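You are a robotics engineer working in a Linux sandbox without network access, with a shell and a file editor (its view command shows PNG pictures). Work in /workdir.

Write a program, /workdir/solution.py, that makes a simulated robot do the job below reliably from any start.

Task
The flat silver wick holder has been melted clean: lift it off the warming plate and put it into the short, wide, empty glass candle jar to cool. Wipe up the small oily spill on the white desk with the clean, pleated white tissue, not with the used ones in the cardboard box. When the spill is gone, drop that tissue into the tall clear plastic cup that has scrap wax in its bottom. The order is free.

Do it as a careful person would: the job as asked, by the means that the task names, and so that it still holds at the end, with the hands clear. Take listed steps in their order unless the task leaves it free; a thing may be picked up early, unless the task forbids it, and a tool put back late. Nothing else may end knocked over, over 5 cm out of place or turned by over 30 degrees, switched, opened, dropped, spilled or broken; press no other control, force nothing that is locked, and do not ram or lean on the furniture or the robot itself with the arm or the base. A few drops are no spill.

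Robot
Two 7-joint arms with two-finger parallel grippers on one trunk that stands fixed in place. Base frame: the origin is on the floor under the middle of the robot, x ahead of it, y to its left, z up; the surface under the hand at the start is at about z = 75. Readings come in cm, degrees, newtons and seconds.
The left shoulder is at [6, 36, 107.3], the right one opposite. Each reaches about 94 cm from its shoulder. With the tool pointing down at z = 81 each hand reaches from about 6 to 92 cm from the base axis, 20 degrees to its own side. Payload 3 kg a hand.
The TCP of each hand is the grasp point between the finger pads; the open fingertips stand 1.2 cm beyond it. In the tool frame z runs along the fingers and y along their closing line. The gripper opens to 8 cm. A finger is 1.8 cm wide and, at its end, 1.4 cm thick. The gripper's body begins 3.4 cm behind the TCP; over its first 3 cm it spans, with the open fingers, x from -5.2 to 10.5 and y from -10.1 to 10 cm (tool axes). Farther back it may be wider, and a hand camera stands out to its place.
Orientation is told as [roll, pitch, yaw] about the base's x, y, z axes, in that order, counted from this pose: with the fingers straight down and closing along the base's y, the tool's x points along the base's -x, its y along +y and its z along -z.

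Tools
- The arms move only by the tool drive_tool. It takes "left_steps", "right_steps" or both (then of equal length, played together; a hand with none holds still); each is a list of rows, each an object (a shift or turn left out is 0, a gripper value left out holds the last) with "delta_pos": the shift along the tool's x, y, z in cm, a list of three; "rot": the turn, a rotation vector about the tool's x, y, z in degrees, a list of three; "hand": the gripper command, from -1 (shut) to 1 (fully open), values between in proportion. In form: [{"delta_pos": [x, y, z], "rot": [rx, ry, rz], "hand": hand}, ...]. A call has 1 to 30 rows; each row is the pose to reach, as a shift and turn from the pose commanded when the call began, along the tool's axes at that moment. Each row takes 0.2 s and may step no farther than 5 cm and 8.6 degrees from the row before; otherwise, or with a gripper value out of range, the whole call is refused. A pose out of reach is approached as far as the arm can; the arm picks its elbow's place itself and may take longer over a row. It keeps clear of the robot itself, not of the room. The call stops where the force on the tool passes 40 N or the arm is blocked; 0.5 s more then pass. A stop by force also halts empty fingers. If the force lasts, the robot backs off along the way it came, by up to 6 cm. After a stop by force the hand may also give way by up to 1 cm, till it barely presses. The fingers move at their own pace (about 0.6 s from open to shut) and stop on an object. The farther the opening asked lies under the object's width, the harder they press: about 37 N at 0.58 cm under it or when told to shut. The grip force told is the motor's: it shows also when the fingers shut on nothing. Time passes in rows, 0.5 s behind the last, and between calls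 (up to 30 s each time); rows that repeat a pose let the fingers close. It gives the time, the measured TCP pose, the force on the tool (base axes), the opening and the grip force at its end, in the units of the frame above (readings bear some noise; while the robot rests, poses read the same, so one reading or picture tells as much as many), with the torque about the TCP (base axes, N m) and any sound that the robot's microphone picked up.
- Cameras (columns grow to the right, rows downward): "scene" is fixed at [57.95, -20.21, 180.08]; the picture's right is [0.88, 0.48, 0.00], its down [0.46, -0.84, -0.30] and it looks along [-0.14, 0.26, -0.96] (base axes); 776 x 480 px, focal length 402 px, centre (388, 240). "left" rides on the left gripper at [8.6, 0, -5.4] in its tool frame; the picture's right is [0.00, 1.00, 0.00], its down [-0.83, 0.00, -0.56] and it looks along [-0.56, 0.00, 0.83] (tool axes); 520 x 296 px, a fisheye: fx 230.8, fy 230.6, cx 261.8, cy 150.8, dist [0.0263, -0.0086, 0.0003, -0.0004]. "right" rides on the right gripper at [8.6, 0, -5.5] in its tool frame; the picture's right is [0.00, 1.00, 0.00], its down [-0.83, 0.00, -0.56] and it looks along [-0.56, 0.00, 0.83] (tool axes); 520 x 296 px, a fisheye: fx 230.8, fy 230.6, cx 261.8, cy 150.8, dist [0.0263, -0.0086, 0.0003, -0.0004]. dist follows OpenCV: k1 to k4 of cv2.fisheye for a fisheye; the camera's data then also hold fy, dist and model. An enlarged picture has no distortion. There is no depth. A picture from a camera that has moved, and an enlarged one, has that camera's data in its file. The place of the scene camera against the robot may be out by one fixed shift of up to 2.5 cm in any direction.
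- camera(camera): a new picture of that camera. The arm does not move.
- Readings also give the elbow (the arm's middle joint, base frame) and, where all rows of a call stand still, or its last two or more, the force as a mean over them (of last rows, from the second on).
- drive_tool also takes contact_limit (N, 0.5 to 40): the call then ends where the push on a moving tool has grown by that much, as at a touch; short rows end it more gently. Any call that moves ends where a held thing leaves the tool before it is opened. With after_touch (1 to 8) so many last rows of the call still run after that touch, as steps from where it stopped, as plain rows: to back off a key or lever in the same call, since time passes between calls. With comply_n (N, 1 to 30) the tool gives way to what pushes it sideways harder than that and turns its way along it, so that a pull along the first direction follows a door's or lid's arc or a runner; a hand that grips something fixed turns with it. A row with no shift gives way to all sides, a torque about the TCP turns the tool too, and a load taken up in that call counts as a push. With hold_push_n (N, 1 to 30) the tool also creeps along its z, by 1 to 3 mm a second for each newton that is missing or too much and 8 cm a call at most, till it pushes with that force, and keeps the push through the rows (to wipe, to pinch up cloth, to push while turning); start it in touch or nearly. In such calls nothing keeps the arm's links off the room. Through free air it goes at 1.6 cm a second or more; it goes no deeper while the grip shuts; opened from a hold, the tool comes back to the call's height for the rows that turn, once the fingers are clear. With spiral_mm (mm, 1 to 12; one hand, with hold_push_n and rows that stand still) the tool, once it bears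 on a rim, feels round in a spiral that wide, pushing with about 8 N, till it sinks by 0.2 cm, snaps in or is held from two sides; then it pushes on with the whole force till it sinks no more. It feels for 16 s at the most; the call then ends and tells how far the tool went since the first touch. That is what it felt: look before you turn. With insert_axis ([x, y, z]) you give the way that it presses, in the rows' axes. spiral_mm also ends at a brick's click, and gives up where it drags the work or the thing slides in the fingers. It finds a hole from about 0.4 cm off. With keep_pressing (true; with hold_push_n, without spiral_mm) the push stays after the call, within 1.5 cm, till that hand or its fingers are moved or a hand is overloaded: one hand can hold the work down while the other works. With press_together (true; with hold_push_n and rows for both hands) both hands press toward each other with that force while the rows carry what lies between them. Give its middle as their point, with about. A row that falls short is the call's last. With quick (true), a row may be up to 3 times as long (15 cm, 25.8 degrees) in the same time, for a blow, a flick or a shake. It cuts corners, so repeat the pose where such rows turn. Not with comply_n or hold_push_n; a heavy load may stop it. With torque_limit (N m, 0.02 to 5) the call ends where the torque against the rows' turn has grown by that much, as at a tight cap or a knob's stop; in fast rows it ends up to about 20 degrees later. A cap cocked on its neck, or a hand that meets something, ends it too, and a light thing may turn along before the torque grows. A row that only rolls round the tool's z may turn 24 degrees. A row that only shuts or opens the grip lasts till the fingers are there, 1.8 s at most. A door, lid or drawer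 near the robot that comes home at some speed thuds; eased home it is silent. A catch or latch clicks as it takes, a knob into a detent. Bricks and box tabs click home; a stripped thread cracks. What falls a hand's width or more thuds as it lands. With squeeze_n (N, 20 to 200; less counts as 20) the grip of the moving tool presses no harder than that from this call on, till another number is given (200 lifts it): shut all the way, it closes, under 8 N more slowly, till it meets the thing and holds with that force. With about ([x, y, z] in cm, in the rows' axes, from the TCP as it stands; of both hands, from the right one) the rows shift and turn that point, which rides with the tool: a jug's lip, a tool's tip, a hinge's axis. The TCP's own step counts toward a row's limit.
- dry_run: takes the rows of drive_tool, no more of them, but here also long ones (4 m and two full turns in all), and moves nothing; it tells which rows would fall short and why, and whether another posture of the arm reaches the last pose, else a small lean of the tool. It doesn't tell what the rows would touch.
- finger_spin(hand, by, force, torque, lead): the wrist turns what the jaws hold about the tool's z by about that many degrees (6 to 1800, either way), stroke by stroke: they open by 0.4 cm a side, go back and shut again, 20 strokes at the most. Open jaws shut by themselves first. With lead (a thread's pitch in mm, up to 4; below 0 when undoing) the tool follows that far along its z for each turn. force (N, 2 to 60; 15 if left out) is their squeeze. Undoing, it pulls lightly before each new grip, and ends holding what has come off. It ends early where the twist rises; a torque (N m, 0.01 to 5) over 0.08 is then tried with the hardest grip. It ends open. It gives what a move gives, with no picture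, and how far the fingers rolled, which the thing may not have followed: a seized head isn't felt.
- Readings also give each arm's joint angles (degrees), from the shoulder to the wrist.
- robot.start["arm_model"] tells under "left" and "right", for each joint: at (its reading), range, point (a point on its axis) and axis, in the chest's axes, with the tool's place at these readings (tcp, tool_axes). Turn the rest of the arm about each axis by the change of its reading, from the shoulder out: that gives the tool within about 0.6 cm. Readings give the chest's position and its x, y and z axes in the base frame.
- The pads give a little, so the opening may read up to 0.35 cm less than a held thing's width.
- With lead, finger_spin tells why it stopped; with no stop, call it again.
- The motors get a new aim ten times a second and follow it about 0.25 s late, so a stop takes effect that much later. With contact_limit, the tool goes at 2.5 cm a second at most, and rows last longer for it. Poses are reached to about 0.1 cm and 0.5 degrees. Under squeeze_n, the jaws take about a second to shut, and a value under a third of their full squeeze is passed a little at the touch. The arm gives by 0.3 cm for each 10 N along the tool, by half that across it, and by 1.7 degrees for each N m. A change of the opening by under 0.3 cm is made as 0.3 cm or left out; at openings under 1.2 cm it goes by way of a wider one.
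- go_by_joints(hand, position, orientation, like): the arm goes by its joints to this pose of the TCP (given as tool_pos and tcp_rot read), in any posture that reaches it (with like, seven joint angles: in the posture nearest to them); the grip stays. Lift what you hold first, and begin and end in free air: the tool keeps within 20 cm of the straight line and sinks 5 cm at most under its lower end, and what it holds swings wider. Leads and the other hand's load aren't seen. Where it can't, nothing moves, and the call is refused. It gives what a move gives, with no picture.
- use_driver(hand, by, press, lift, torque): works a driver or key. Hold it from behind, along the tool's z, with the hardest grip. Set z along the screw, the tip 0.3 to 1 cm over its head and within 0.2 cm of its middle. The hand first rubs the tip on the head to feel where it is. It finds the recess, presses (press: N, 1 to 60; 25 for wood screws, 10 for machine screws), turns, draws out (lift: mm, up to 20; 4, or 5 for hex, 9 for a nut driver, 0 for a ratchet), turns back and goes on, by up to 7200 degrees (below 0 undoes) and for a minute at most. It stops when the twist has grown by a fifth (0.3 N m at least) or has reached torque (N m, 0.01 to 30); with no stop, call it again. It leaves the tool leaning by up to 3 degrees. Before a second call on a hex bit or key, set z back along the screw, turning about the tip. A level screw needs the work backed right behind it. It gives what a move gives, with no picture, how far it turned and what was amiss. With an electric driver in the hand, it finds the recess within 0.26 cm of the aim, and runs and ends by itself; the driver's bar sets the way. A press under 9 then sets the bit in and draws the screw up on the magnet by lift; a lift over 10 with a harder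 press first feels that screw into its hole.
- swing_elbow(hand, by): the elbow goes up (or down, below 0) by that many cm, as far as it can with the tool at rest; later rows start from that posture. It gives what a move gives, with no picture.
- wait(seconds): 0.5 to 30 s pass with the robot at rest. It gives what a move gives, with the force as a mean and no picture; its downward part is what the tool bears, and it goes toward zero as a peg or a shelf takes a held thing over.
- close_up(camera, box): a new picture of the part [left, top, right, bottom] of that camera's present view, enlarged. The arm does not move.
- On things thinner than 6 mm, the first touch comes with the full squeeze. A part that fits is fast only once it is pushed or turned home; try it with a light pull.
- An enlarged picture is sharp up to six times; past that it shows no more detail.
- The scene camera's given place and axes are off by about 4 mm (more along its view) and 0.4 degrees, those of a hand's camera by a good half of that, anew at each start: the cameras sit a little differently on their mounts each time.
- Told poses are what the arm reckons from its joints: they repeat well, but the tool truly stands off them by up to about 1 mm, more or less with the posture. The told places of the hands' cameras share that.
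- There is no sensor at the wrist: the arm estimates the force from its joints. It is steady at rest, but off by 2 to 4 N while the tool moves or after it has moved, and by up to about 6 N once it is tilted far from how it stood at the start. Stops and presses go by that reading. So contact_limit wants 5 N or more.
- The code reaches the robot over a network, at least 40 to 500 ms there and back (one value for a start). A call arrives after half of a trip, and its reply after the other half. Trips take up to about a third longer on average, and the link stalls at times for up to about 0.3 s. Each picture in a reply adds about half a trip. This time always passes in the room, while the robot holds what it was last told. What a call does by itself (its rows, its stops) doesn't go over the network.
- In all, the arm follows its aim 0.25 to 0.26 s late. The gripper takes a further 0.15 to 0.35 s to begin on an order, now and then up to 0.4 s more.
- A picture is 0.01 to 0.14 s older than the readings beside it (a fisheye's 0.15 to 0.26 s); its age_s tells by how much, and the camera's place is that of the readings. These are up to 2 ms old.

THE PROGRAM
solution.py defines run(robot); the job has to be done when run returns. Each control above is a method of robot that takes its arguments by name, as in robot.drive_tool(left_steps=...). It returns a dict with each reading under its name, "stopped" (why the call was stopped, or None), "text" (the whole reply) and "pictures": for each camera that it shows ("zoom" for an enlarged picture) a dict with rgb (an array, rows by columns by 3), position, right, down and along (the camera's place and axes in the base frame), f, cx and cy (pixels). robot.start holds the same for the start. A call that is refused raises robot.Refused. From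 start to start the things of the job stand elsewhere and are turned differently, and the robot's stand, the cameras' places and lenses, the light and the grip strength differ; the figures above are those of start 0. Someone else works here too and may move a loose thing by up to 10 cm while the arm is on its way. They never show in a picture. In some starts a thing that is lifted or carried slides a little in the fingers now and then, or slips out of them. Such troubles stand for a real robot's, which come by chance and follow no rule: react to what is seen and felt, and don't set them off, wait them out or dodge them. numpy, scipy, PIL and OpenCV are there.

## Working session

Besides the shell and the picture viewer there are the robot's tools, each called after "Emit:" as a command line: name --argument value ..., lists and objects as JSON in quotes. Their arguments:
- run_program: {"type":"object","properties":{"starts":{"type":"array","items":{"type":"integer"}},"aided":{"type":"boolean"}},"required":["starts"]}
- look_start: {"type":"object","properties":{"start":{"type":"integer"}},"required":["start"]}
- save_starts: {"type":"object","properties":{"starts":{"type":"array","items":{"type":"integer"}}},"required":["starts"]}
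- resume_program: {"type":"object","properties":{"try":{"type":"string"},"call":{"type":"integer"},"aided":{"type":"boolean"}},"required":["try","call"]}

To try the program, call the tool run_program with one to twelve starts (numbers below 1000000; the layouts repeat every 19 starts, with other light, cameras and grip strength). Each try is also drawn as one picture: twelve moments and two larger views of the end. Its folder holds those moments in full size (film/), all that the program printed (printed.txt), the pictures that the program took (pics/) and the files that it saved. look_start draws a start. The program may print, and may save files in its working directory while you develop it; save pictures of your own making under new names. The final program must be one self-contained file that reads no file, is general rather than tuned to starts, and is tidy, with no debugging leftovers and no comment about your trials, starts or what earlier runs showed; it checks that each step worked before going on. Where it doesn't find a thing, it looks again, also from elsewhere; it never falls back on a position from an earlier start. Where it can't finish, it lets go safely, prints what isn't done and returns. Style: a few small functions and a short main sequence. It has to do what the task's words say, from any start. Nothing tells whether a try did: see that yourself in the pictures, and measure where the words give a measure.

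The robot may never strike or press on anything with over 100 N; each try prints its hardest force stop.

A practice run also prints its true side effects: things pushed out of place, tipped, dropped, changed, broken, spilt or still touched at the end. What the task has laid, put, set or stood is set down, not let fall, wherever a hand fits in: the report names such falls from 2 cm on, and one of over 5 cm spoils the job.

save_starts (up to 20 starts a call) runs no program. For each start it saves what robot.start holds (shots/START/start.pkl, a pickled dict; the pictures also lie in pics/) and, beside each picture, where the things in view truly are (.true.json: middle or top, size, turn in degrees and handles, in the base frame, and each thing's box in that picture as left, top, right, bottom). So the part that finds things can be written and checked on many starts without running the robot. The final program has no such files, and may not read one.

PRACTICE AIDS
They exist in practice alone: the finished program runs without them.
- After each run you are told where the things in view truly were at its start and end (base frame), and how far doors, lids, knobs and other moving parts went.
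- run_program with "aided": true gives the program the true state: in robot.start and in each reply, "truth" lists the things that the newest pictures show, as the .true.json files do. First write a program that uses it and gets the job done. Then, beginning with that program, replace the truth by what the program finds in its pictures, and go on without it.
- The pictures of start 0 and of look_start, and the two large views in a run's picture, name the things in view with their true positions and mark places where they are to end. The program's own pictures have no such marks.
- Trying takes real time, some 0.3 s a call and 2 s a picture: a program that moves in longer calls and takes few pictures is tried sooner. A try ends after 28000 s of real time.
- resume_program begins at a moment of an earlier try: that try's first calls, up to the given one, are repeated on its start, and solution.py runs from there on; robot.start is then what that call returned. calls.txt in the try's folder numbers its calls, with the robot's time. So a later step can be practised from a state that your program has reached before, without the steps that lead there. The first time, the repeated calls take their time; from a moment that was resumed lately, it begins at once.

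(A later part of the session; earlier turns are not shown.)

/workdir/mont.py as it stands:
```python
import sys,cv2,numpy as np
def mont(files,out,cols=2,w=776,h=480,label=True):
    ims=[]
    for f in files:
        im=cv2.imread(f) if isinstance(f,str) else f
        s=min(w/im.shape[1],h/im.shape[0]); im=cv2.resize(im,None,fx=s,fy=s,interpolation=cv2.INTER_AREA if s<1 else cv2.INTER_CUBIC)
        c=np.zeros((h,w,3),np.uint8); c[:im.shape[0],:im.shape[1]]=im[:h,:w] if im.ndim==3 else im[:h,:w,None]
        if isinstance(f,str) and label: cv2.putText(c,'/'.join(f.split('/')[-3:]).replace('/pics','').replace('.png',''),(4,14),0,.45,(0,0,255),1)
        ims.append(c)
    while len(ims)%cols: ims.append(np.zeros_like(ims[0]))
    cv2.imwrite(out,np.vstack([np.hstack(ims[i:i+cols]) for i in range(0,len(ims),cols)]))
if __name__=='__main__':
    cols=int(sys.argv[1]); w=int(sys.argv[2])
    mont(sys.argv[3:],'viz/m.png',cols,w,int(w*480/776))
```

```bash
cd /workdir && ls && wc -l main.py devtail.py && sed -n 1,380p main.py
```

```text
__pycache__
data.py
dev.sh
devtail.py
e1.py
e2.py
e3.py
e4.py
e5.py
e6.py
kin.py
lg.sh
lib0.py
m2.py
main.py
mk.sh
mont.py
p1.py
pics
runs
shots
show.py
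solution.py
start0
t1.py
t10.py
t2.py
t3.py
t4.py
t5.py
t6.py
t7.py
t8.py
t9.py
v1.py
vis.py
viz
x1.py
  692 main.py
   61 devtail.py
  753 total
"""Puts the wick holder into the jar, wipes up the spill and drops the tissue into the cup.

Lengths are in cm and angles in degrees. A place in the plan view is a complex number, x + iy.
A pose of a hand is [x, y, z, yaw, pitch]; a pitch above 0 raises the side with the camera.
"""
from collections import namedtuple

import cv2
import numpy as np
from scipy.spatial.transform import Rotation

DESK, JAR_FLOOR, JAR_RIM, WAX, CUP_RIM, HOUSING, PLATE_TOP, FLAP = 75.0, 75.7, 83.8, 77.5, 90.0, 83.0, 86.2, 97.4
WORK_CENTRE, WORK_HALF = 62 + 5j, 48
ATTEMPTS = 10

Found = namedtuple("Found", "place angle score z", defaults=[DESK])


class Trouble(Exception):
    """A step has not worked."""


def unit(angle):
    return np.exp(1j * np.radians(angle))


def xyz(place, z):
    return np.stack(np.broadcast_arrays(np.real(place), np.imag(place), z), -1)


def rotation(yaw, pitch):
    return Rotation.from_euler("xyz", [0, pitch, yaw], degrees=True).as_matrix()


# ---------------------------------------------------------------- pictures

def project(pic, points):
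    """The pixels of a hand's fisheye picture on which points fall."""
    ray = points - pic["position"]
    x, y = ray @ pic["right"], ray @ pic["down"]
    r = np.hypot(x, y) + 1e-9
    angle = np.arctan2(r, ray @ pic["along"])
    scale = angle * np.polyval([*pic["dist"][::-1], 1], angle ** 2) / r
    return np.stack([pic["cx"] + pic["f"] * x * scale, pic["cy"] + pic["fy"] * y * scale], -1)


def prepare(pic, opening):
    """Adds to a picture its log colours, taken against the desk's white, and the part that is free of the hand."""
    row, column = np.indices(pic["rgb"].shape[:2])
    x, y = np.abs(column - pic["cx"]) / pic["f"], (row - pic["cy"]) / pic["f"]
    fingers = (y > 0.22) & (x > 0.047 * opening - 0.04) & (x < 0.06 * opening + y - 0.09)
    free = (np.hypot(x, y) < 1.08) & (y < 0.62 - 0.2 * x) & ~fingers
    tone = np.log(pic["rgb"] + np.float32(12))
    bright = tone[free & (tone.mean(-1) >= np.median(tone[free].mean(-1)))]
    tint = np.ptp(bright, axis=1)
    return dict(pic, tone=tone - np.median(bright[tint <= max(0.2, tint.min())], 0), free=np.uint8(free))


def without(pic, things):
    """The picture with the parts blanked that these sets of points cover."""
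    free = pic["free"].copy()
    for points in things:
        cv2.fillConvexPoly(free, cv2.convexHull(np.int32(project(pic, points))), 0)
    return dict(pic, free=free)


def relative(pic, origin, axes):
    """The picture with its camera told in another frame."""
    return dict(pic, position=(pic["position"] - origin) @ axes, **{k: pic[k] @ axes for k in ("right", "down", "along")})


class Grid:
    """A level square of cells onto which pictures are drawn."""

    def __init__(self, centre, half, cell):
        steps = np.arange(-round(half / cell), round(half / cell) + 1) * cell
        self.centre, self.cell, self.places = centre, cell, centre + steps[:, None] + 1j * steps

    def view(self, pic, z):
        """The picture's colours at height z, and the cells that it shows."""
        pixels = np.float32(project(pic, xyz(self.places, z)) - 0.5)
        seen = cv2.erode(cv2.remap(pic["free"], pixels, None, cv2.INTER_NEAREST), np.ones((5, 5), np.uint8))
        return cv2.remap(pic["tone"], pixels, None, cv2.INTER_LINEAR, borderMode=cv2.BORDER_REPLICATE), seen > 0

    def mean(self, pics, z, measure):
        """A measure of the colours at height z, averaged over the pictures; cells that few show count less."""
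        views = [self.view(pic, z) for pic in pics]
        return sum(measure(tone) * seen for tone, seen in views) / (sum(seen for _, seen in views) + 0.5)

    def blur(self, values, sigma):
        return cv2.GaussianBlur(np.float32(values), (0, 0), sigma / self.cell)

    def ring_mean(self, values, inner, outer):
        distance = np.abs(Grid(0, outer, self.cell).places)
        ring = (distance >= inner) & (distance <= outer)
        return cv2.filter2D(np.float32(values), -1, np.float32(ring / ring.sum()))

    def best(self, scores, within=np.inf):
        scores = np.where(np.abs(self.places - self.centre) <= within, scores, -1)
        return Found(self.places.flat[scores.argmax()], 0, scores.max())


def edges(tone, soft=0.01):
    """Edges as complex numbers: twice the angle of the normal, and a size that levels off at 1."""
    smooth = cv2.GaussianBlur(tone, (0, 0), 0.8)
    squared = (((cv2.Sobel(smooth, -1, 0, 1) + 1j * cv2.Sobel(smooth, -1, 1, 0)) / 8) ** 2).mean(-1)
    return squared / (np.abs(squared) + soft ** 2)


# ---------------------------------------------------------------- things with a known outline

def outline(*lines):
    """Points along polylines, each with the edge that is to be seen there."""
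    parts = []
    for line in lines:
        for a, b in zip(line[:-1], line[1:]):
            n = max(1, round(abs(b - a) / 0.1))
            parts.append([a + (b - a) * (np.arange(n) + 0.5) / n, np.full(n, -((b - a) / abs(b - a)) ** 2)])
    return np.hstack(parts)


def circle(radius, centre=0, corners=40):
    return centre + radius * unit(np.linspace(0, 360, corners + 1))


def rectangle(length, width):
    return (length * np.array([1, -1, -1, 1, 1]) + 1j * width * np.array([1, 1, -1, -1, 1])) / 2


def mirrored(*quarter):
    quarter = np.array(quarter)
    return quarter, -quarter, quarter.conj(), -quarter.conj()


# A shape is a list of (height, outline, weight); the holder's heights count from what it lies on.
JAR = [(JAR_RIM, outline(circle(3.9)), 2), (DESK + 0.2, outline(circle(3.7)), 1)]
CUP = [(CUP_RIM, outline(circle(4.15)), 2), (WAX, outline(circle(3.15)), 1)]
PLATE = [(PLATE_TOP, outline(rectangle(20.3, 10.8)), 2), (HOUSING, outline(rectangle(28.2, 15.8)), 1)]
BOX = [(FLAP, outline(rectangle(8.3, 22.6)), 2), (DESK, outline([4.2 - 11.4j, 4.2 + 11.4j]), 1)]
HOLDER = [(0.8, outline(*mirrored(0.66j, 0.8 + 0.69j, 1.6 + 0.78j, 2.4 + 0.92j, 3.15 + 1.12j)), 3),
          (0.25, outline(*mirrored(3.15 + 1.12j, 4.15 + 1.45j, 5 + 1.45j, 5.17 + 0.75j, 5.25)), 3),
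          (0.8, outline(*(circle(0.29, along, 9) for along in (-1.85, 0, 1.85))), 2)]


def agreement(field, line, angle, cell):
    """For each cell: how well a field of edges agrees with an outline that is turned by angle and laid there."""
    spots, normals = line[0] * unit(angle) / cell, line[1] * unit(2 * angle) / line.shape[1]
    reach = int(np.abs(spots).max()) + 2
    kernel = np.zeros((2 * reach + 1,) * 2, complex)
    for corner in (0, 1, 1j, 1 + 1j):
        cells = np.floor(spots.real) + 1j * np.floor(spots.imag) + corner
        share = (1 - np.abs((spots - cells).real)) * (1 - np.abs((spots - cells).imag))
        np.add.at(kernel, (reach + np.int32(cells.real), reach + np.int32(cells.imag)), normals * share)
    return sum(cv2.filter2D(np.float32(part(field)), -1, np.float32(part(kernel)), borderType=cv2.BORDER_CONSTANT)
               for part in (np.real, np.imag))


def match(shape, pics, near, within, cell, angles=(0,), base=0.0, soft=0.01):
    """Where, and how turned, a shape fits the pictures best within a distance of a place."""
    grid = Grid(near, within + max(np.abs(line[0]).max() for _, line, _ in shape) + 1, cell)
    total = sum(weight for _, _, weight in shape)
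    parts = [(grid.mean(pics, base + z, lambda tone: edges(tone, soft)) * weight / total, line) for z, line, weight in shape]
    fits = (grid.best(sum(agreement(field, line, angle, cell) for field, line in parts), within)._replace(angle=angle, z=base)
            for angle in angles)
    return max(fits, key=lambda found: found.score)


def find_jar(pic, near):
    return match(JAR, [pic], near, 12, 0.1)


def find_cup(pic, near):
    return match(CUP, [pic], near, 12, 0.1)


def find_holder(pic, near, within, z):
    """The holder as it lies on a surface at height z."""
    return match(HOLDER, [pic], near, within, 0.1, range(0, 180, 3), z, 0.015)


def leaning_holder(pic, jar):
    """How well the picture shows the holder leaning in the jar, to whichever side."""
    frames = (relative(pic, xyz(jar, JAR_FLOOR + 4), rotation(yaw, lean)) for yaw in range(0, 360, 12) for lean in (50, 60))
    return max(match(HOLDER, [seen], 0, 2, 0.1, soft=0.015).score for seen in frames)


# ---------------------------------------------------------------- things without one

def paper(grid, tone):
    """How much each cell looks like the tissue: light, creased and a little warmer in colour than the desk."""
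    smooth = grid.blur(tone, 0.3)
    warmth = smooth[..., 0] - smooth[..., 2]
    pale = (smooth.mean(-1) > -0.5) & (np.abs(warmth) < 0.2)
    desk = pale & (np.abs(warmth) < 0.06)
    warmth = warmth - grid.blur(warmth * desk, 8) / (grid.blur(desk, 8) + 1e-3)
    return (grid.blur(pale, 0.7) > 0.9) * np.clip(warmth / 0.02, 0, 1) * grid.blur(np.abs(edges(tone, 0.008)), 0.5)


def find_tissue(pics, near, within, on_desk):
    """The middle of the tissue, and the direction of its pleats."""
    grid = Grid(near, within + 10, 0.25)
    likeness = grid.mean(pics, DESK + 0.5, lambda tone: paper(grid, tone)) * on_desk(grid.places)
    found = grid.best(grid.ring_mean(likeness, 0, 5) - grid.ring_mean(likeness, 8, 10), within)
    creases = grid.mean(pics, DESK + 0.5, edges)[np.abs(grid.places - found.place) < 4].sum()
    return found._replace(angle=np.degrees(np.angle(-creases)) / 2)


def oil(tone):
    """How yellow-green each cell is."""
    return np.minimum(tone[..., 1] - tone[..., 2], 3 * (tone[..., 1] - tone[..., 0]) + 0.15)


def find_spill(pics):
    """A yellow-green patch with bare desk all round it."""
    grid = Grid(WORK_CENTRE, WORK_HALF, 0.3)
    tinted = grid.mean(pics, DESK, lambda tone: np.ptp(tone, axis=-1))
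    return grid.best(grid.ring_mean(grid.mean(pics, DESK, oil), 0, 1.2) - 2 * grid.ring_mean(tinted, 4, 6))


def oily_cells(pic, near, on_desk):
    """The places around a place that show oil."""
    grid = Grid(near, 8, 0.1)
    tone, seen = grid.view(pic, DESK)
    distance, seen = np.abs(grid.places - near), seen & on_desk(grid.places)
    if seen[distance < 2].mean() < 0.9:
        raise Trouble("the place of the spill is hidden")
    amount = grid.blur(oil(tone), 0.15)
    return grid.places[seen & (distance < 6) & (amount > np.median(amount[seen]) + 0.045)]


def cup_contents(pic, cup):
    """Seen from above: the share of the wax that is covered, and of the cup's wall."""
    grid = Grid(cup, 7, 0.1)
    tone, distance = grid.blur(grid.view(pic, WAX)[0], 0.1), np.abs(grid.places - cup)
    yellow = tone[..., :2].mean(-1) - tone[..., 2] > 0.11
    return 1 - yellow[distance < 2.5].mean(), (tone.mean(-1) < -0.45)[(distance > 4) & (distance < 6)].mean()


# ---------------------------------------------------------------- the desk and what stands on it

def solid(found, plan, top):
    """Points on the walls and the top of an upright thing with this plan view."""
    rim = outline(plan)[0][::10]
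    places = found.place + unit(found.angle) * np.r_[rim, rim * 0.7, rim * 0.35]
    return np.vstack([xyz(places, z) for z in np.arange(top, DESK - 3, -4).clip(DESK)])


class Room:
    """What was last seen where."""

    def __init__(self, pics):
        self.plate = match(PLATE, pics, WORK_CENTRE, WORK_HALF, 0.4, range(0, 180, 3))
        self.box = match(BOX, pics, WORK_CENTRE, WORK_HALF, 0.4, range(-90, 90, 3))
        self.jar = match(JAR, pics, WORK_CENTRE, WORK_HALF, 0.25)
        self.cup = match(CUP, pics, WORK_CENTRE, WORK_HALF, 0.25)
        self.map_desk(pics)
        pics = [self.bare(pic) for pic in pics]
        self.tissue = find_tissue(pics, WORK_CENTRE, WORK_HALF, self.on_desk)
        self.spill = find_spill(pics)

    def map_desk(self, pics):
        """Finds the white desk's border, and the dark things that lie within it."""
        grid = Grid(WORK_CENTRE, WORK_HALF + 15, 0.5)
        white = grid.mean(pics, DESK, lambda tone: (tone.mean(-1) > -0.55) & (np.ptp(grid.blur(tone, 0.5), axis=-1) < 0.1))
        _, labels, sizes, _ = cv2.connectedComponentsWithStats(np.uint8(grid.blur(white, 1) > 0.4))
        desk = grid.places[labels == 1 + sizes[1:, cv2.CC_STAT_AREA].argmax()]
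        corners = cv2.convexHull(np.float32(xyz(desk, 0)[:, :2]))[:, 0]
        self.border = corners[:, 0] + 1j * corners[:, 1]
        dark = grid.mean(pics, DESK + 3, lambda tone: tone.mean(-1) < -0.7) > 0.5
        self.clutter = xyz(grid.places[dark & self.on_desk(grid.places, 3)][::3], DESK + 6.5)

    def on_desk(self, places, margin=1.0):
        sides = zip(self.border, np.roll(self.border, -1))
        return np.all([((places - a) * abs(b - a) / (b - a)).imag > margin for a, b in sides], 0)

    def solids(self):
        return dict(jar=solid(self.jar, circle(4.2), JAR_RIM), cup=solid(self.cup, circle(4.3), CUP_RIM),
                    plate=np.vstack([solid(self.plate, rectangle(21.5, 12), PLATE_TOP),
                                     solid(self.plate, rectangle(29.5, 18.5), HOUSING)]),
                    box=solid(self.box, np.r_[rectangle(26, 23) + 8.7], FLAP))

    def bare(self, pic):
        """The picture without the things that stand on the desk."""
        return without(pic, self.solids().values())

    def surface(self, place):
        """The height at which a thing lies at this place."""
        local = (place - self.plate.place) / unit(self.plate.angle)
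        return PLATE_TOP if abs(local.real) < 11.5 and abs(local.imag) < 6.5 else DESK

    def update(self, pic):
        """Follows the jar and the cup where a picture shows them elsewhere, and tells whether it does."""
        moved = False
        for name, shape in (("jar", JAR), ("cup", CUP)):
            place = getattr(self, name).place
            seen = match(shape, [pic], place, 12, 0.2)
            if seen.score > 0.36 and abs(seen.place - place) > 1.5:
                setattr(self, name, seen)
                moved = True
        return moved

    def clearance(self, hand, poses, ignore=None):
        """The least distance between the things and a hand that goes through these poses."""
        points = np.vstack([self.clutter] + [points for name, points in self.solids().items() if name != ignore])
        least = 10
        for pose in poses:
            local = (points[np.linalg.norm(points - pose[:3], axis=1) < 35] - pose[:3]) @ tool_axes(pose)
            low, high = hand.boxes(pose).transpose(1, 0, 2)[:, :, None]
            least = np.linalg.norm(np.maximum(low - local, local - high).clip(0), axis=-1).min(initial=least)
        return least


# ---------------------------------------------------------------- the hands

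# Points and boxes (low corner, high corner) in the tool's frame.
CAMERA, CAMERA_LEAN = (8.6, 0, -5.4), 34
FINGERTIP, FINGER_CORNER, HELD_END = (0, 0, 1.2), (-0.9, 0, 1.2), (4.5, 0, 5.4)
HAND_BOXES = [((-2.6, -10.4, -15.5), (2.6, 10.4, -3.4)), ((-5.2, -4, -8), (0, 4, -4.3)),
              ((0, -3.5, -10.5), (11, 3.5, -4.5)), ((-5, -5, -16), (5, 5, -9))]
WRIST_BOX = np.array(((-10, -10, -28), (10, 10, -15)))
LOAD_BOXES = {None: [], "holder": [((1, -1.5, 2), (5, 1.5, 6))], "tissue": [((-3, -3, 0), (3, 3, 5))]}
LEAST_WIDTH = {"holder": 0.8, "tissue": 0.06}


def tool_axes(pose):
    return rotation(pose[3], pose[4]) * [-1, 1, -1]


def pose_with(point, at, yaw, pitch):
    """The pose that brings a point of the tool to a point of the room."""
    pose = np.array([0, 0, 0, yaw, pitch], float)
    pose[:3] = at - tool_axes(pose) @ point
    return pose


def pose_to_see(target, distance, lean, yaw, above=0):
    """The pose whose camera sees a point at a lean from the vertical, by an angle above the picture's middle."""
    return pose_with(CAMERA, target + distance * rotation(yaw, -lean)[:, 2], yaw, CAMERA_LEAN - lean - above)


def raised(pose, by):
    return pose + [0, 0, by, 0, 0]


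def at_least(pose, z):
    return raised(pose, max(0, z - pose[2]))


def along(corners, step, turn):
    """Poses from the first corner through the others, no farther apart than a step and a turn."""
    poses = []
    for a, b in zip(corners[:-1], corners[1:]):
        count = int(np.ceil(max(np.linalg.norm((b - a)[:3]) / step, np.linalg.norm((b - a)[3:]) / turn)))
        poses += [a + (b - a) * (k + 1) / count for k in range(count)]
    return poses or [corners[-1]]


def strokes(cells, heading):
    """A path that begins beside the oily cells, crosses their middle and then covers them in lanes."""
    local = cells / unit(heading)
    ends = np.array([local.real.min() - 2, local.real.max() + 2])
    lanes = np.linspace(local.imag.min() - 0.5, local.imag.max() + 0.5, int(np.ptp(local.imag)) + 3)
    lanes = np.roll(lanes, -(len(lanes) // 2))
    path = [ends[::(-1) ** k] + 1j * lane for k, lane in enumerate(lanes)]
    return np.r_[path[0][0] - 3.5, np.ravel(path)] * unit(heading)


class Hand:
    def __init__(self, robot, side, sign, yaws):
        self.robot, self.side, self.yaws = robot, side, yaws
        self.shoulder, self.rest = np.array([6, 36 * sign, 107]), np.array([45, 48 * sign, 115, 0, 0])
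        self.pose, self.load, self.taken_at, self.lost_at = np.zeros(5), None, None, None
        self.note(robot.start)

    def note(self, reply):
        angles = reply[self.side + "_tcp_rot"]
        yaw = self.pose[3] + (angles[2] - self.pose[3] + 180) % 360 - 180
        self.pose = np.r_[reply[self.side + "_tool_pos"], yaw, angles[1]]
        self.axes = Rotation.from_euler("xyz", angles, degrees=True).as_matrix() * [-1, 1, -1]
        self.width = reply[self.side + "_grip_width"]
```

```bash
cd /workdir && sed -n 380,800p main.py
```

```text
        self.width = reply[self.side + "_grip_width"]
        return reply

    def place(self):
        return complex(*self.pose[:2])

    def boxes(self, pose):
        """The hand, its load and the wrist, which stands out toward the shoulder."""
        toward = (self.shoulder - pose[:3]) @ tool_axes(pose) * [1, 1, 0]
        return np.array([*HAND_BOXES, *LOAD_BOXES[self.load], WRIST_BOX + 5 * toward / np.linalg.norm(toward)])

    def yaws_from(self, liked, step=15):
        """The yaws that the wrist can take, beginning at the one liked best."""
        return sorted(range(self.yaws[0], self.yaws[1] + 1, step), key=lambda yaw: abs(yaw - liked))

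    def steps(self, poses):
        turns = [Rotation.from_matrix(self.axes.T @ tool_axes(pose)).as_rotvec(degrees=True) for pose in poses]
        return {self.side + "_steps": [dict(delta_pos=((pose - self.pose)[:3] @ self.axes).tolist(), rot=turn.tolist())
                                       for pose, turn in zip(poses, turns)]}

    def reaches(self, corners):
        poses = along([self.pose, *corners], 30, 45)
        return len(poses) <= 30 and "every row is in reach" in self.robot.dry_run(**self.steps(poses))["text"]

    def drive(self, poses, level=False, **options):
        """Runs through the poses, or level with where it is, and tells why it stopped if it did."""
        for first in range(0, len(poses), 24):
            part = [raised(pose, (self.pose[2] - pose[2]) * level) for pose in poses[first:first + 24]]
            stopped = self.note(self.robot.drive_tool(**self.steps(part), **options))["stopped"]
            self.check_load()
            if stopped:
                return stopped
        return None

    def move(self, *corners, step=None):
        stopped = self.drive(along([self.pose, *corners], step or (3 if self.load else 4.5), 6 if self.load else 7))
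        if stopped or np.linalg.norm((self.pose - corners[-1])[:3]) > 1.5:
            raise Trouble(f"the {self.side} hand did not get there ({stopped or 'out of reach'})")

    def lower(self, pose, step):
        """Goes gently to a pose, and tells whether it touched something on the way."""
        return bool(self.drive(along([self.pose, pose], step, 2), contact_limit=6))

    def touch_down(self, pose, early):
        """Feels for the surface on which the hand or its load is to stand, up to a distance above a pose."""
        touched = self.lower(raised(pose, 1), 0.5) or self.lower(raised(pose, -1.2), 0.15)
        if not touched or self.pose[2] > pose[2] + early:
            raise Trouble("the surface is not at the height expected")

    def grip(self, width, **options):
        self.note(self.robot.drive_tool(**{self.side + "_steps": [dict(hand=width / 4 - 1)]}, **options))

    def take(self, name, **options):
        self.grip(0, **options)
        self.load, self.taken_at = name, self.pose
        self.check_load()

    def release(self, width):
        self.load, self.lost_at = None, self.place()
        self.grip(width)

    def check_load(self):
        if self.load and self.width < LEAST_WIDTH[self.load]:
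            name, self.load, self.lost_at = self.load, None, self.place()
            raise Trouble(f"the {name} is not in the fingers")

    def picture(self):
        self.note(self.robot.wait(seconds=0.5))
        self.check_load()
        return prepare(self.robot.camera(camera=self.side)["pictures"][self.side], self.width)


# ---------------------------------------------------------------- the job

class Job:
    def __init__(self, robot):
        self.robot, self.room, self.surveys = robot, None, 0
        self.left, self.right = Hand(robot, "left", 1, (-225, 60)), Hand(robot, "right", -1, (-60, 180))
        self.oil = None

    def survey(self):
        """Looks over the desk with both hands, each time from other places."""
        shift, yaw = [(0, 0), (4, 20), (-4, -20)][self.surveys % 3]
        self.surveys += 1
        pics = []
        for x, pitch in ((38, 20), (56, 20), (68, 15), (72, -15)):
            for hand, y in ((self.left, 22), (self.right, -20)):
                hand.move(at_least(hand.pose, 108), np.array([x + shift, y, 110, yaw, pitch]))
                pics.append(hand.picture())
        self.room = Room(pics)

    def route(self, hand, goal):
        """The corners of a way up, across above everything, and down."""
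        for height in range(99 if hand.load else 95, 125, 4):
            start, end = (at_least(pose, max(height, min(hand.pose[2], goal[2]))) for pose in (hand.pose, goal))
            if self.room.clearance(hand, along([start, end], 4, 15)) > 2.5:
                break
        return [start, end, goal]

    def travel(self, hand, goal):
        other = self.right if hand is self.left else self.left
        if goal is not hand.rest and np.linalg.norm(other.pose - other.rest) > 5:
            self.travel(other, other.rest)
        hand.move(*self.route(hand, goal))

    def choose(self, hand, ways, ignore=None, wanted=2.5):
        """Of several ways to do something, each a list of poses, the first that is clear of things and in reach."""
        def in_reach(poses):
            return hand.reaches(self.route(hand, poses[0]) + poses[1:])

        tight = []
        for poses in ways:
            gap = self.room.clearance(hand, along([raised(poses[0], 15), *poses], 3, 10), ignore)
            if gap >= wanted and in_reach(poses):
                return poses
            if 0.4 < gap < wanted:
                tight.append((gap, poses))
        for _, poses in sorted(tight, key=lambda way: -way[0]):
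            if in_reach(poses):
                return poses
        raise Trouble(f"the {hand.side} hand has no clear way")

    def look(self, hand, target, distance, yaw, lean=0):
        """A picture of a point, past what the hand holds and from as near to the given side as it can get."""
        ways = ([pose_to_see(target, distance + back, lean + more, turned, 0 if hand is self.left and not hand.load else 22)]
                for back, more in ((0, 0), (4, 20), (10, 35)) for turned in hand.yaws_from(yaw, 30))
        self.travel(hand, *self.choose(hand, ways))
        pic = hand.picture()
        self.room.update(pic)
        return pic

    def seek(self, hand, name, target, distance, find, enough):
        """Looks for a thing around a point, from one side after another. Returns it with the picture."""
        yaw = hand.pose[3]
        for turn, lean, back in ((0, 0, 0), (70, 10, 6), (-70, 10, 6)):
            pic = self.look(hand, target, distance + back, yaw + turn, lean)
            found = find(pic, complex(*target[:2]))
            if found.score > enough:
                return found, pic
        self.room = None
        raise Trouble(f"the {name} is not to be seen")

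    def close_in(self, hand, name, place, pose, heights, find, enough, slack=1.5):
        """Comes down toward a pose in stages, and checks at each that the thing is still at its place.

        Returns the shift that the first of these close looks asks for.
        """
        self.travel(hand, raised(pose, heights[0]))
        shift = None
        for height in heights:
            if shift is not None and hand.lower(raised(pose + shift, height), 0.5):
                raise Trouble(f"the hand has met something above the {name}")
            pic = hand.picture()
            seen = find(pic, place)
            if self.room.update(pic) or seen.score < enough or abs(seen.place - place) > slack:
                raise Trouble(f"the {name} is no longer where it was")
            if shift is None:
                shift = np.r_[xyz(seen.place - place, 0), 0, 0] * (slack <= 1.5)
        return shift

    # ------------------------------------------------------------ the wick holder

    def holder_in_jar(self):
        self.room.jar, pic = self.seek(self.left, "jar", xyz(self.room.jar.place, JAR_RIM), 22, find_jar, 0.3)
        return self.left.taken_at is not None and not self.left.load and leaning_holder(pic, self.room.jar.place) > 0.2

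    def pick_holder(self):
        """Takes the holder by its edges, with the hand pitched so that it can later be stood upright."""
        hand, room = self.left, self.room
        near = room.plate.place if hand.lost_at is None else hand.lost_at

        def find(pic, place):
            fits = (find_holder(pic, place, 14, z) for z in (PLATE_TOP, DESK))
            return max(fits, key=lambda fit: fit.score * (fit.z == room.surface(fit.place)))

        holder, _ = self.seek(hand, "wick holder", xyz(near, room.surface(near)), 25, find, 0.28)
        yaws = sorted((holder.angle + 180 * k for k in (-2, -1, 0)), key=lambda yaw: abs(yaw + 60))
        pose, = self.choose(hand, ([pose_with(FINGER_CORNER, xyz(holder.place + 1.6 * unit(yaw), holder.z), yaw, 38)]
                                   for yaw in yaws if yaw > -250), wanted=1)
        hand.grip(5)
        pose = pose + self.close_in(hand, "wick holder", holder.place, pose, (8, 2.5),
                                    lambda pic, place: find_holder(pic, place, 11, holder.z), 0.2)
        hand.touch_down(pose, 0.7)
        hand.move(raised(hand.pose, 0.05))
        hand.take("holder", squeeze_n=25)
        hand.move(raised(hand.pose, 4), step=1)

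    def place_holder(self):
        """Leads the holder end first down the jar's middle, sets that end on the floor and lets it lean."""
        hand, jar = self.left, self.room.jar.place
        if not hand.load:
            self.pick_holder()
            jar = self.room.jar.place
        ways = ([pose_with(HELD_END, xyz(jar - out * unit(yaw), z), yaw, -30) for out, z in ((0.3, JAR_RIM - 2), (1.8, JAR_FLOOR))]
                for yaw in hand.yaws_from(hand.pose[3]))
        entry, floor = self.choose(hand, ways, "jar")
        shift = self.close_in(hand, "jar", jar, entry, (6, 0), find_jar, 0.1)
        hand.touch_down(floor + shift, 4)
        hand.release(hand.width + 0.8)
        hand.move(hand.pose + np.r_[xyz(-unit(floor[3]), 7), 0, 0], step=1)

    # ------------------------------------------------------------ the spill

    def spill_gone(self):
        """Looks for oil where it was last seen; only two clean views count as clean."""
        hand, room = self.right, self.room
        near = room.spill.place if self.oil is None else self.oil.mean()
        for turn in (0, 80 if hand.pose[3] < 60 else -80):
            cells = oily_cells(room.bare(self.look(hand, xyz(near, DESK), 28, hand.pose[3] + turn)), near, room.on_desk)
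            if len(cells) > 3:
                self.oil = cells
                return False
        if self.oil is None:
            self.room = None
            raise Trouble("the spill is not to be seen")
        return True

    def pick_tissue(self):
        """Pinches the tissue up by its middle, across the pleats where there is room for that."""
        hand, room = self.right, self.room
        near = room.tissue.place if hand.lost_at is None else hand.lost_at

        def find(pic, place):
            return find_tissue([room.bare(pic)], place, 13, room.on_desk)

        hand.grip(6)
        tissue, _ = self.seek(hand, "tissue", xyz(near, DESK), 32, find, 0.18)
        room.tissue, hand.lost_at = tissue, None
        yaws = sorted(hand.yaws_from(0, 10), key=lambda yaw: abs((yaw - tissue.angle + 90) % 180 - 90))
        pose, = self.choose(hand, ([pose_with(FINGERTIP, xyz(tissue.place, DESK), yaw, 0)] for yaw in yaws), wanted=2)
        self.close_in(hand, "tissue", tissue.place, pose, (12, 5), find, 0.12, slack=3)
        hand.touch_down(pose, 1.2)
        hand.take("tissue")
        hand.move(raised(hand.pose, 8), step=1)

    def wipe(self):
        """Sets the tissue down beside the oil and rubs over it, lane by lane."""
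        hand = self.right
        if not hand.load:
            self.pick_tissue()
        ways = ([pose_with(FINGERTIP, xyz(place, DESK), yaw, pitch) for place in strokes(self.oil, yaw + side)]
                for pitch in (0, -15) for yaw in hand.yaws_from(hand.pose[3], 20) for side in (180, 0, 90, -90))
        poses = self.choose(hand, ways)
        self.travel(hand, raised(poses[0], 6))
        hand.touch_down(poses[0], 1.5)
        stopped = hand.drive(along(poses, 1, 5), level=True, hold_push_n=5)
        hand.move(raised(hand.pose, 8), step=1)
        if stopped:
            raise Trouble(f"the wiping was stopped ({stopped})")

    # ------------------------------------------------------------ the cup

    def tissue_in_cup(self):
        hand = self.right
        self.room.cup, pic = self.seek(hand, "cup", xyz(self.room.cup.place, CUP_RIM), 18, find_cup, 0.3)
        covered, high = cup_contents(pic, self.room.cup.place)
        return not hand.load and covered > 0.3

    def drop_tissue(self):
        """Pushes the tissue into the cup's mouth, and opens only as wide as the cup allows on the way out."""
        hand = self.right
        if not hand.load:
            self.pick_tissue()
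        cup = self.room.cup.place
        pose, = self.choose(hand, ([pose_with(FINGERTIP, xyz(cup, CUP_RIM - 3.5 - pitch / 20), yaw, pitch)]
                                   for pitch in (0, -10, -20) for yaw in hand.yaws_from(15)), "cup")
        pose = pose + self.close_in(hand, "cup", cup, pose, (12, 5, 0), find_cup, 0.1)
        for height, width in ((1.1, 1.8), (2, 3.6), (4, 7)):
            hand.move(raised(pose, height), step=0.5)
            hand.release(width)
        hand.move(raised(pose, 12), step=1.5)
        hand.picture()
        hand.grip(0)

    # ------------------------------------------------------------ the sequence

    def achieve(self, is_done, act):
        """Acts until a look shows that a part of the job is done, and tells whether it is."""
        for remaining in reversed(range(ATTEMPTS)):
            try:
                if self.room is None:
                    self.survey()
                if is_done():
                    return True
                if remaining:
                    act()
            except (Trouble, self.robot.Refused) as trouble:
                print("Looking again:", trouble)
        return False

    def hands_clear(self):
        return all(np.linalg.norm(hand.pose - hand.rest) < 5 for hand in (self.left, self.right))

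    def withdraw(self):
        """Lays back what a hand still holds, and takes both hands away."""
        for hand in (self.left, self.right):
            if hand.load:
                self.travel(hand, raised(hand.taken_at, 6))
                hand.lower(raised(hand.taken_at, -0.5), 0.3)
                hand.release(5)
            self.travel(hand, hand.rest)


def run(robot):
    job = Job(robot)
    cooled = job.achieve(job.holder_in_jar, job.place_holder)
    wiped = job.achieve(job.spill_gone, job.wipe)
    binned = wiped and job.achieve(job.tissue_in_cup, job.drop_tissue)
    clear = job.achieve(job.hands_clear, job.withdraw)
    for done, what in ((cooled, "the wick holder is not in the jar"), (wiped, "the spill is not wiped up"),
                       (binned, "the tissue is not in the cup"), (clear, "the hands are not clear")):
        if not done:
            print("Not done:", what)
```

```bash
cd /workdir && cat devtail.py dev.sh lg.sh show.py; ls runs
```

```text
# ================= dev logging only
import pickle as _pk, sys as _sys, time as _time
_LOG = []; _T = {}; _NAMES = dict(holder='waxy wick holder', jar='empty candle jar', cup='plastic cup', tissue='tissue', plate='warming plate', box='front box flap')
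_F = open('log.txt', 'w')
def _say(*a):
    print(*a, file=_F, flush=True)
def _chain():
    f = _sys._getframe(2); out = []
    while f:
        if f.f_code.co_name in Job.__dict__ and f.f_code.co_name not in ('attempt', '__init__'): out.append(f.f_code.co_name)
        f = f.f_back
    return '/'.join(out[::-1])
class _Spy:
    def __init__(s, r): s._r = r; s.start = r.start; s.Refused = r.Refused; s.n = 0; s.see(r.start)
    def see(s, rep):
        for t in rep.get('truth') or []:
            o = _T.get(t['name'])
            if o and t['name'] in _NAMES.values() and np.linalg.norm(np.subtract(o['centre'], t['centre'])) > .4: _say('      moved', t['name'], o['centre'], '->', t['centre'], t.get('yaw'), t.get('tilt'))
            _T[t['name']] = t
    def __getattr__(s, name):
        def call(**kw):
            rep = getattr(s._r, name)(**kw); s.n += 1; ch = _chain(); s.see(rep)
            if 'left_tool_pos' in rep: s.last = rep
            if name == 'drive_tool':
                h = 'left' if 'left_steps' in kw else 'right'
                _say(s.n, f"{rep['time']:.0f}s", ch, h, len(kw[h + '_steps']), {k: v for k, v in kw.items() if 'steps' not in k} or '', rep[h + '_tool_pos'], np.round(rep[h + '_tcp_rot']).astype(int), 'w', rep[h + '_grip_width'], rep[h + '_grasp_force'], 'F', np.round(rep[h + '_wrist_force']).astype(int), (rep['stopped'] or '')[:150], [l for l in rep['text'].split('\n') if 'sound' in l or 'thud' in l] or '')
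            if name == 'dry_run' and 'every row is in reach' not in rep['text']: _say(s.n, ch, 'dry:', rep['text'][:130].replace('\n', ' '))
            if name == 'camera':
                h = kw['camera']; _say(s.n, 'picture', len(_LOG), ch)
                _LOG.append(dict(n=s.n, chain=ch, side=h, pic=rep['pictures'][h], truth=dict(_T), now=[t['name'] for t in rep.get('truth') or []], pos=s.last[h + '_tool_pos'], rot=s.last[h + '_tcp_rot'], width=s.last[h + '_grip_width']))
            return rep
        return call
def _fmt(v):
    if isinstance(v, Found): return f'({v.place.real:.1f},{v.place.imag:.1f}) a{v.angle:.0f} s{v.score:.2f} z{v.z}'
    if isinstance(v, np.ndarray) and v.dtype == complex: return f'{len(v)} cells' + (f' at {v.mean():.1f}' if len(v) else '')
    if isinstance(v, tuple): return ' '.join(str(np.round(x, 2)) for x in v)
    return str(v)
def _err(v, key):
    t = _T.get(_NAMES.get(key))
    return f"err {abs(v.place - complex(*t['centre'][:2])):.1f}" if t and isinstance(v, Found) else ''
def _wrap(name, key=None, owner=None):
    fn = getattr(owner, name) if owner else globals().get(name)
    if fn is None: return
    def w(*a, **k):
        v = fn(*a, **k); kk = key
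        if name == 'match': kk = 'jar' if a[0] is JAR else 'cup' if a[0] is CUP else 'plate' if a[0] is PLATE else 'box' if a[0] is BOX else None
        if name != 'match' or kk: _say('   ', name, kk or '', _fmt(v), _err(v, kk))
        return v
    setattr(owner, name, w) if owner else globals().__setitem__(name, w)
for _a in (('match',), ('find_holder', 'holder'), ('find_tissue', 'tissue'), ('find_spill',), ('oily_cells',), ('cup_contents',), ('leaning_holder',)):
    _wrap(*_a)
_run = run
_print = print
def print(*a, **k):
    _print(*a, **k)
    if 'file' not in k: _print('!!!', *a, file=_F, flush=True)
def run(robot):
    try: _run(_Spy(robot))
    finally: _pk.dump(_LOG, open('log.pkl', 'wb'))
#!/bin/sh
cat main.py devtail.py > solution.py && python3 -m py_compile solution.py && echo built
#!/bin/sh
grep -v survey $1/log.txt | grep -Ev 'match (jar|cup) .* s0\.0' | sed 's/cool_holder\///; s/wipe_spill\///; s/bin_tissue\///; s/stopped in row \([0-9]*\).*the force on the tool changed.*/TOUCH\1/; s/{.contact_limit.: 6}/CL/; s/ None None//; s/ z0.0//; s/hand would fall short//;s/  */ /g' | cut -c1-${W:-150}
import sys,pickle,cv2,numpy as np
from mont import mont
L=pickle.load(open(sys.argv[1]+'/log.pkl','rb')); ims=[]
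for k in eval('np.r_['+sys.argv[2]+']'):
    e=L[k]; im=e['pic']['rgb'][...,::-1].copy(); cv2.putText(im,f"{k} {e['chain'][-40:]}",(4,14),0,.5,(0,0,255),1); ims.append(im)
mont(ims,'viz/m.png',3,520,296)
002_start0
003_start1
004_start0
005_start18
006_start18
007_start15
008_start19
008_start21
009_start20
009_start22
009_start23
009_start24
009_start25
009_start26
009_start27
009_start28
009_start29
010_start30
010_start31
010_start32
010_start33
010_start34
010_start35
010_start36
010_start37
011_start38
011_start39
011_start40
012_start38
013_start39
013_start40
013_start41
013_start42
013_start43
013_start44
014_start38
015_start39
015_start42
015_start43
015_start44
```

```bash
cd /workdir && W=190 ./lg.sh runs/015_start39 | awk '/tissue_in_cup/{f=1} f' | head -70
```

```text
129 242s achieve/tissue_in_cup/seek/look/travel right 11 [69.85, -22.03, 100.89] [ 0 12 30] w 0.18 7.5 F [-2 0 -2] 
131 picture 26 achieve/tissue_in_cup/seek/look
 match cup (63.5,-25.8) a0 s0.53 err 0.4
 match cup (63.5,-25.8) a0 s0.55 err 0.4
 cup_contents 0.0 0.0 
 moved tissue [69.6, -21.9, 99.5] -> [63.6, -25.6, 98.5]
133 245s achieve/drop_tissue/close_in/travel right 4 [63.51, -25.78, 99.79] [ 0 0 15] w 0.18 7.0 F [-3 -1 0] 
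135 picture 27 achieve/drop_tissue/close_in
 match cup (63.4,-25.8) a0 s0.40 err 0.4
 match cup (63.3,-25.6) a0 s0.37 err 0.6
 moved tissue [63.6, -25.6, 98.5] -> [63.4, -25.6, 91.4]
136 251s achieve/drop_tissue/close_in right 15 CL [63.33, -25.77, 92.7] [ 0 0 15] w 0.18 7.1 F [-2 -1 0] 
138 picture 28 achieve/drop_tissue/close_in
 match cup (63.1,-25.9) a0 s0.38 err 0.4
 match cup (63.1,-25.9) a0 s0.36 err 0.4
 moved tissue [63.4, -25.5, 91.4] -> [63.4, -25.5, 86.8]
139 256s achieve/drop_tissue/close_in right 11 CL [63.37, -25.7, 87.65] [ 0 0 15] w 0.18 7.6 F [-2 2 0] 
141 picture 29 achieve/drop_tissue/close_in
 match cup (63.0,-25.9) a0 s0.17 err 0.5
 match cup (63.1,-25.9) a0 s0.16 err 0.4
 moved tissue [63.4, -25.5, 86.8] -> [63.3, -25.6, 87.7]
142 259s achieve/drop_tissue right 3 [63.43, -25.81, 88.84] [ 0 0 15] w 0.18 7.8 F [-2 0 -3] 
 moved tissue [63.3, -25.6, 87.7] -> [62.2, -24.8, 85.2]
143 260s achieve/drop_tissue right 1 [63.43, -25.82, 88.83] [ 0 0 15] w 1.81 0.1 F [-2 0 -2] 
 moved tissue [62.2, -24.8, 85.2] -> [62.5, -24.6, 81.2]
144 261s achieve/drop_tissue right 2 [63.42, -25.76, 89.68] [ 0 0 15] w 1.81 0.1 F [ 0 -2 -2] 
145 263s achieve/drop_tissue right 1 [63.42, -25.77, 89.68] [ 0 0 15] w 3.59 0.1 F [ 0 -2 -2] 
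146 264s achieve/drop_tissue right 5 [63.41, -25.75, 91.67] [ 0 0 15] w 3.59 0.1 F [-1 -1 -1] 
147 266s achieve/drop_tissue right 1 [63.41, -25.76, 91.68] [ 0 0 15] w 6.99 0.0 F [-1 -1 -1] 
148 268s achieve/drop_tissue right 6 [63.43, -25.72, 99.66] [ 0 0 15] w 6.99 0.1 F [-2 -1 -1] 
150 picture 30 achieve/drop_tissue
151 272s achieve/drop_tissue right 1 [63.4, -25.73, 99.71] [ 0 0 15] w 0.0 21.3 F [-2 -3 0] 
153 273s achieve/tissue_in_cup/seek/look/travel right 3 [70.81, -25.63, 100.93] [ 0 12 0] w 0.0 21.1 F [-2 0 -1] 
155 picture 31 achieve/tissue_in_cup/seek/look
 match cup (63.5,-25.8) a0 s0.46 err 0.4
 match cup (63.6,-25.8) a0 s0.48 err 0.4
 cup_contents 0.22 0.0 
156 276s achieve/drop_tissue/pick_tissue right 1 [70.79, -25.67, 100.9] [ 0 12 0] w 5.99 0.1 F [-2 0 -1] 
158 278s achieve/drop_tissue/pick_tissue/seek/look/travel right 1 [70.64, -25.81, 99.97] [ 0 12 0] w 5.99 0.1 F [-1 -2 0] 
160 picture 32 achieve/drop_tissue/pick_tissue/seek/look
 match cup (63.6,-25.8) a0 s0.46 err 0.4
 find_tissue tissue (58.9,-37.8) a-2 s0.25 z75.0 err 13.6
!!! Looking again: the right hand has no clear way
162 281s achieve/tissue_in_cup/seek/look/travel right 1 [70.93, -25.72, 100.88] [ 0 12 0] w 5.99 0.1 F [-2 -2 -2] 
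164 picture 33 achieve/tissue_in_cup/seek/look
 match cup (63.6,-25.8) a0 s0.48 err 0.4
 match cup (63.6,-25.8) a0 s0.48 err 0.4
 cup_contents 0.21 0.0 
165 284s achieve/drop_tissue/pick_tissue right 1 [70.96, -25.75, 100.95] [ 0 12 0] w 5.99 0.1 F [-2 -2 -1] 
167 285s achieve/drop_tissue/pick_tissue/seek/look/travel right 3 [66.19, -37.79, 99.82] [ 0 12 0] w 5.99 0.1 F [ 0 0 -1] 
169 picture 34 achieve/drop_tissue/pick_tissue/seek/look
 match cup (63.6,-26.1) a0 s0.41 err 0.1
 find_tissue tissue (65.7,-36.2) a7 s0.27 z75.0 err 12.1
!!! Looking again: the right hand has no clear way
171 289s achieve/tissue_in_cup/seek/look/travel right 3 [70.88, -25.9, 101.0] [ 0 12 0] w 5.99 0.1 F [-2 -1 1] 
173 picture 35 achieve/tissue_in_cup/seek/look
 match cup (63.6,-25.6) a0 s0.46 err 0.6
 match cup (63.5,-25.8) a0 s0.46 err 0.4
 cup_contents 0.21 0.0 
174 293s achieve/drop_tissue/pick_tissue right 1 [70.9, -25.83, 101.03] [ 0 12 0] w 5.99 0.0 F [-1 -1 1] 
176 295s achieve/drop_tissue/pick_tissue/seek/look/travel right 3 [72.96, -36.18, 99.89] [ 0 12 0] w 5.99 0.0 F [-2 1 -1] 
178 picture 36 achieve/drop_tissue/pick_tissue/seek/look
 match cup (63.7,-25.9) a0 s0.37 err 0.3
 find_tissue tissue (73.7,-36.0) a-1 s0.26 z75.0 err 16.0
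!!! Looking again: the right hand has no clear way
180 298s achieve/tissue_in_cup/seek/look/travel right 3 [70.74, -25.83, 100.9] [ 0 12 0] w 5.99 0.0 F [-1 -1 -2] 
182 picture 37 achieve/tissue_in_cup/seek/look
 match cup (63.5,-25.8) a0 s0.47 err 0.4
 match cup (63.6,-25.8) a0 s0.47 err 0.4
 cup_contents 0.21 0.0 
```

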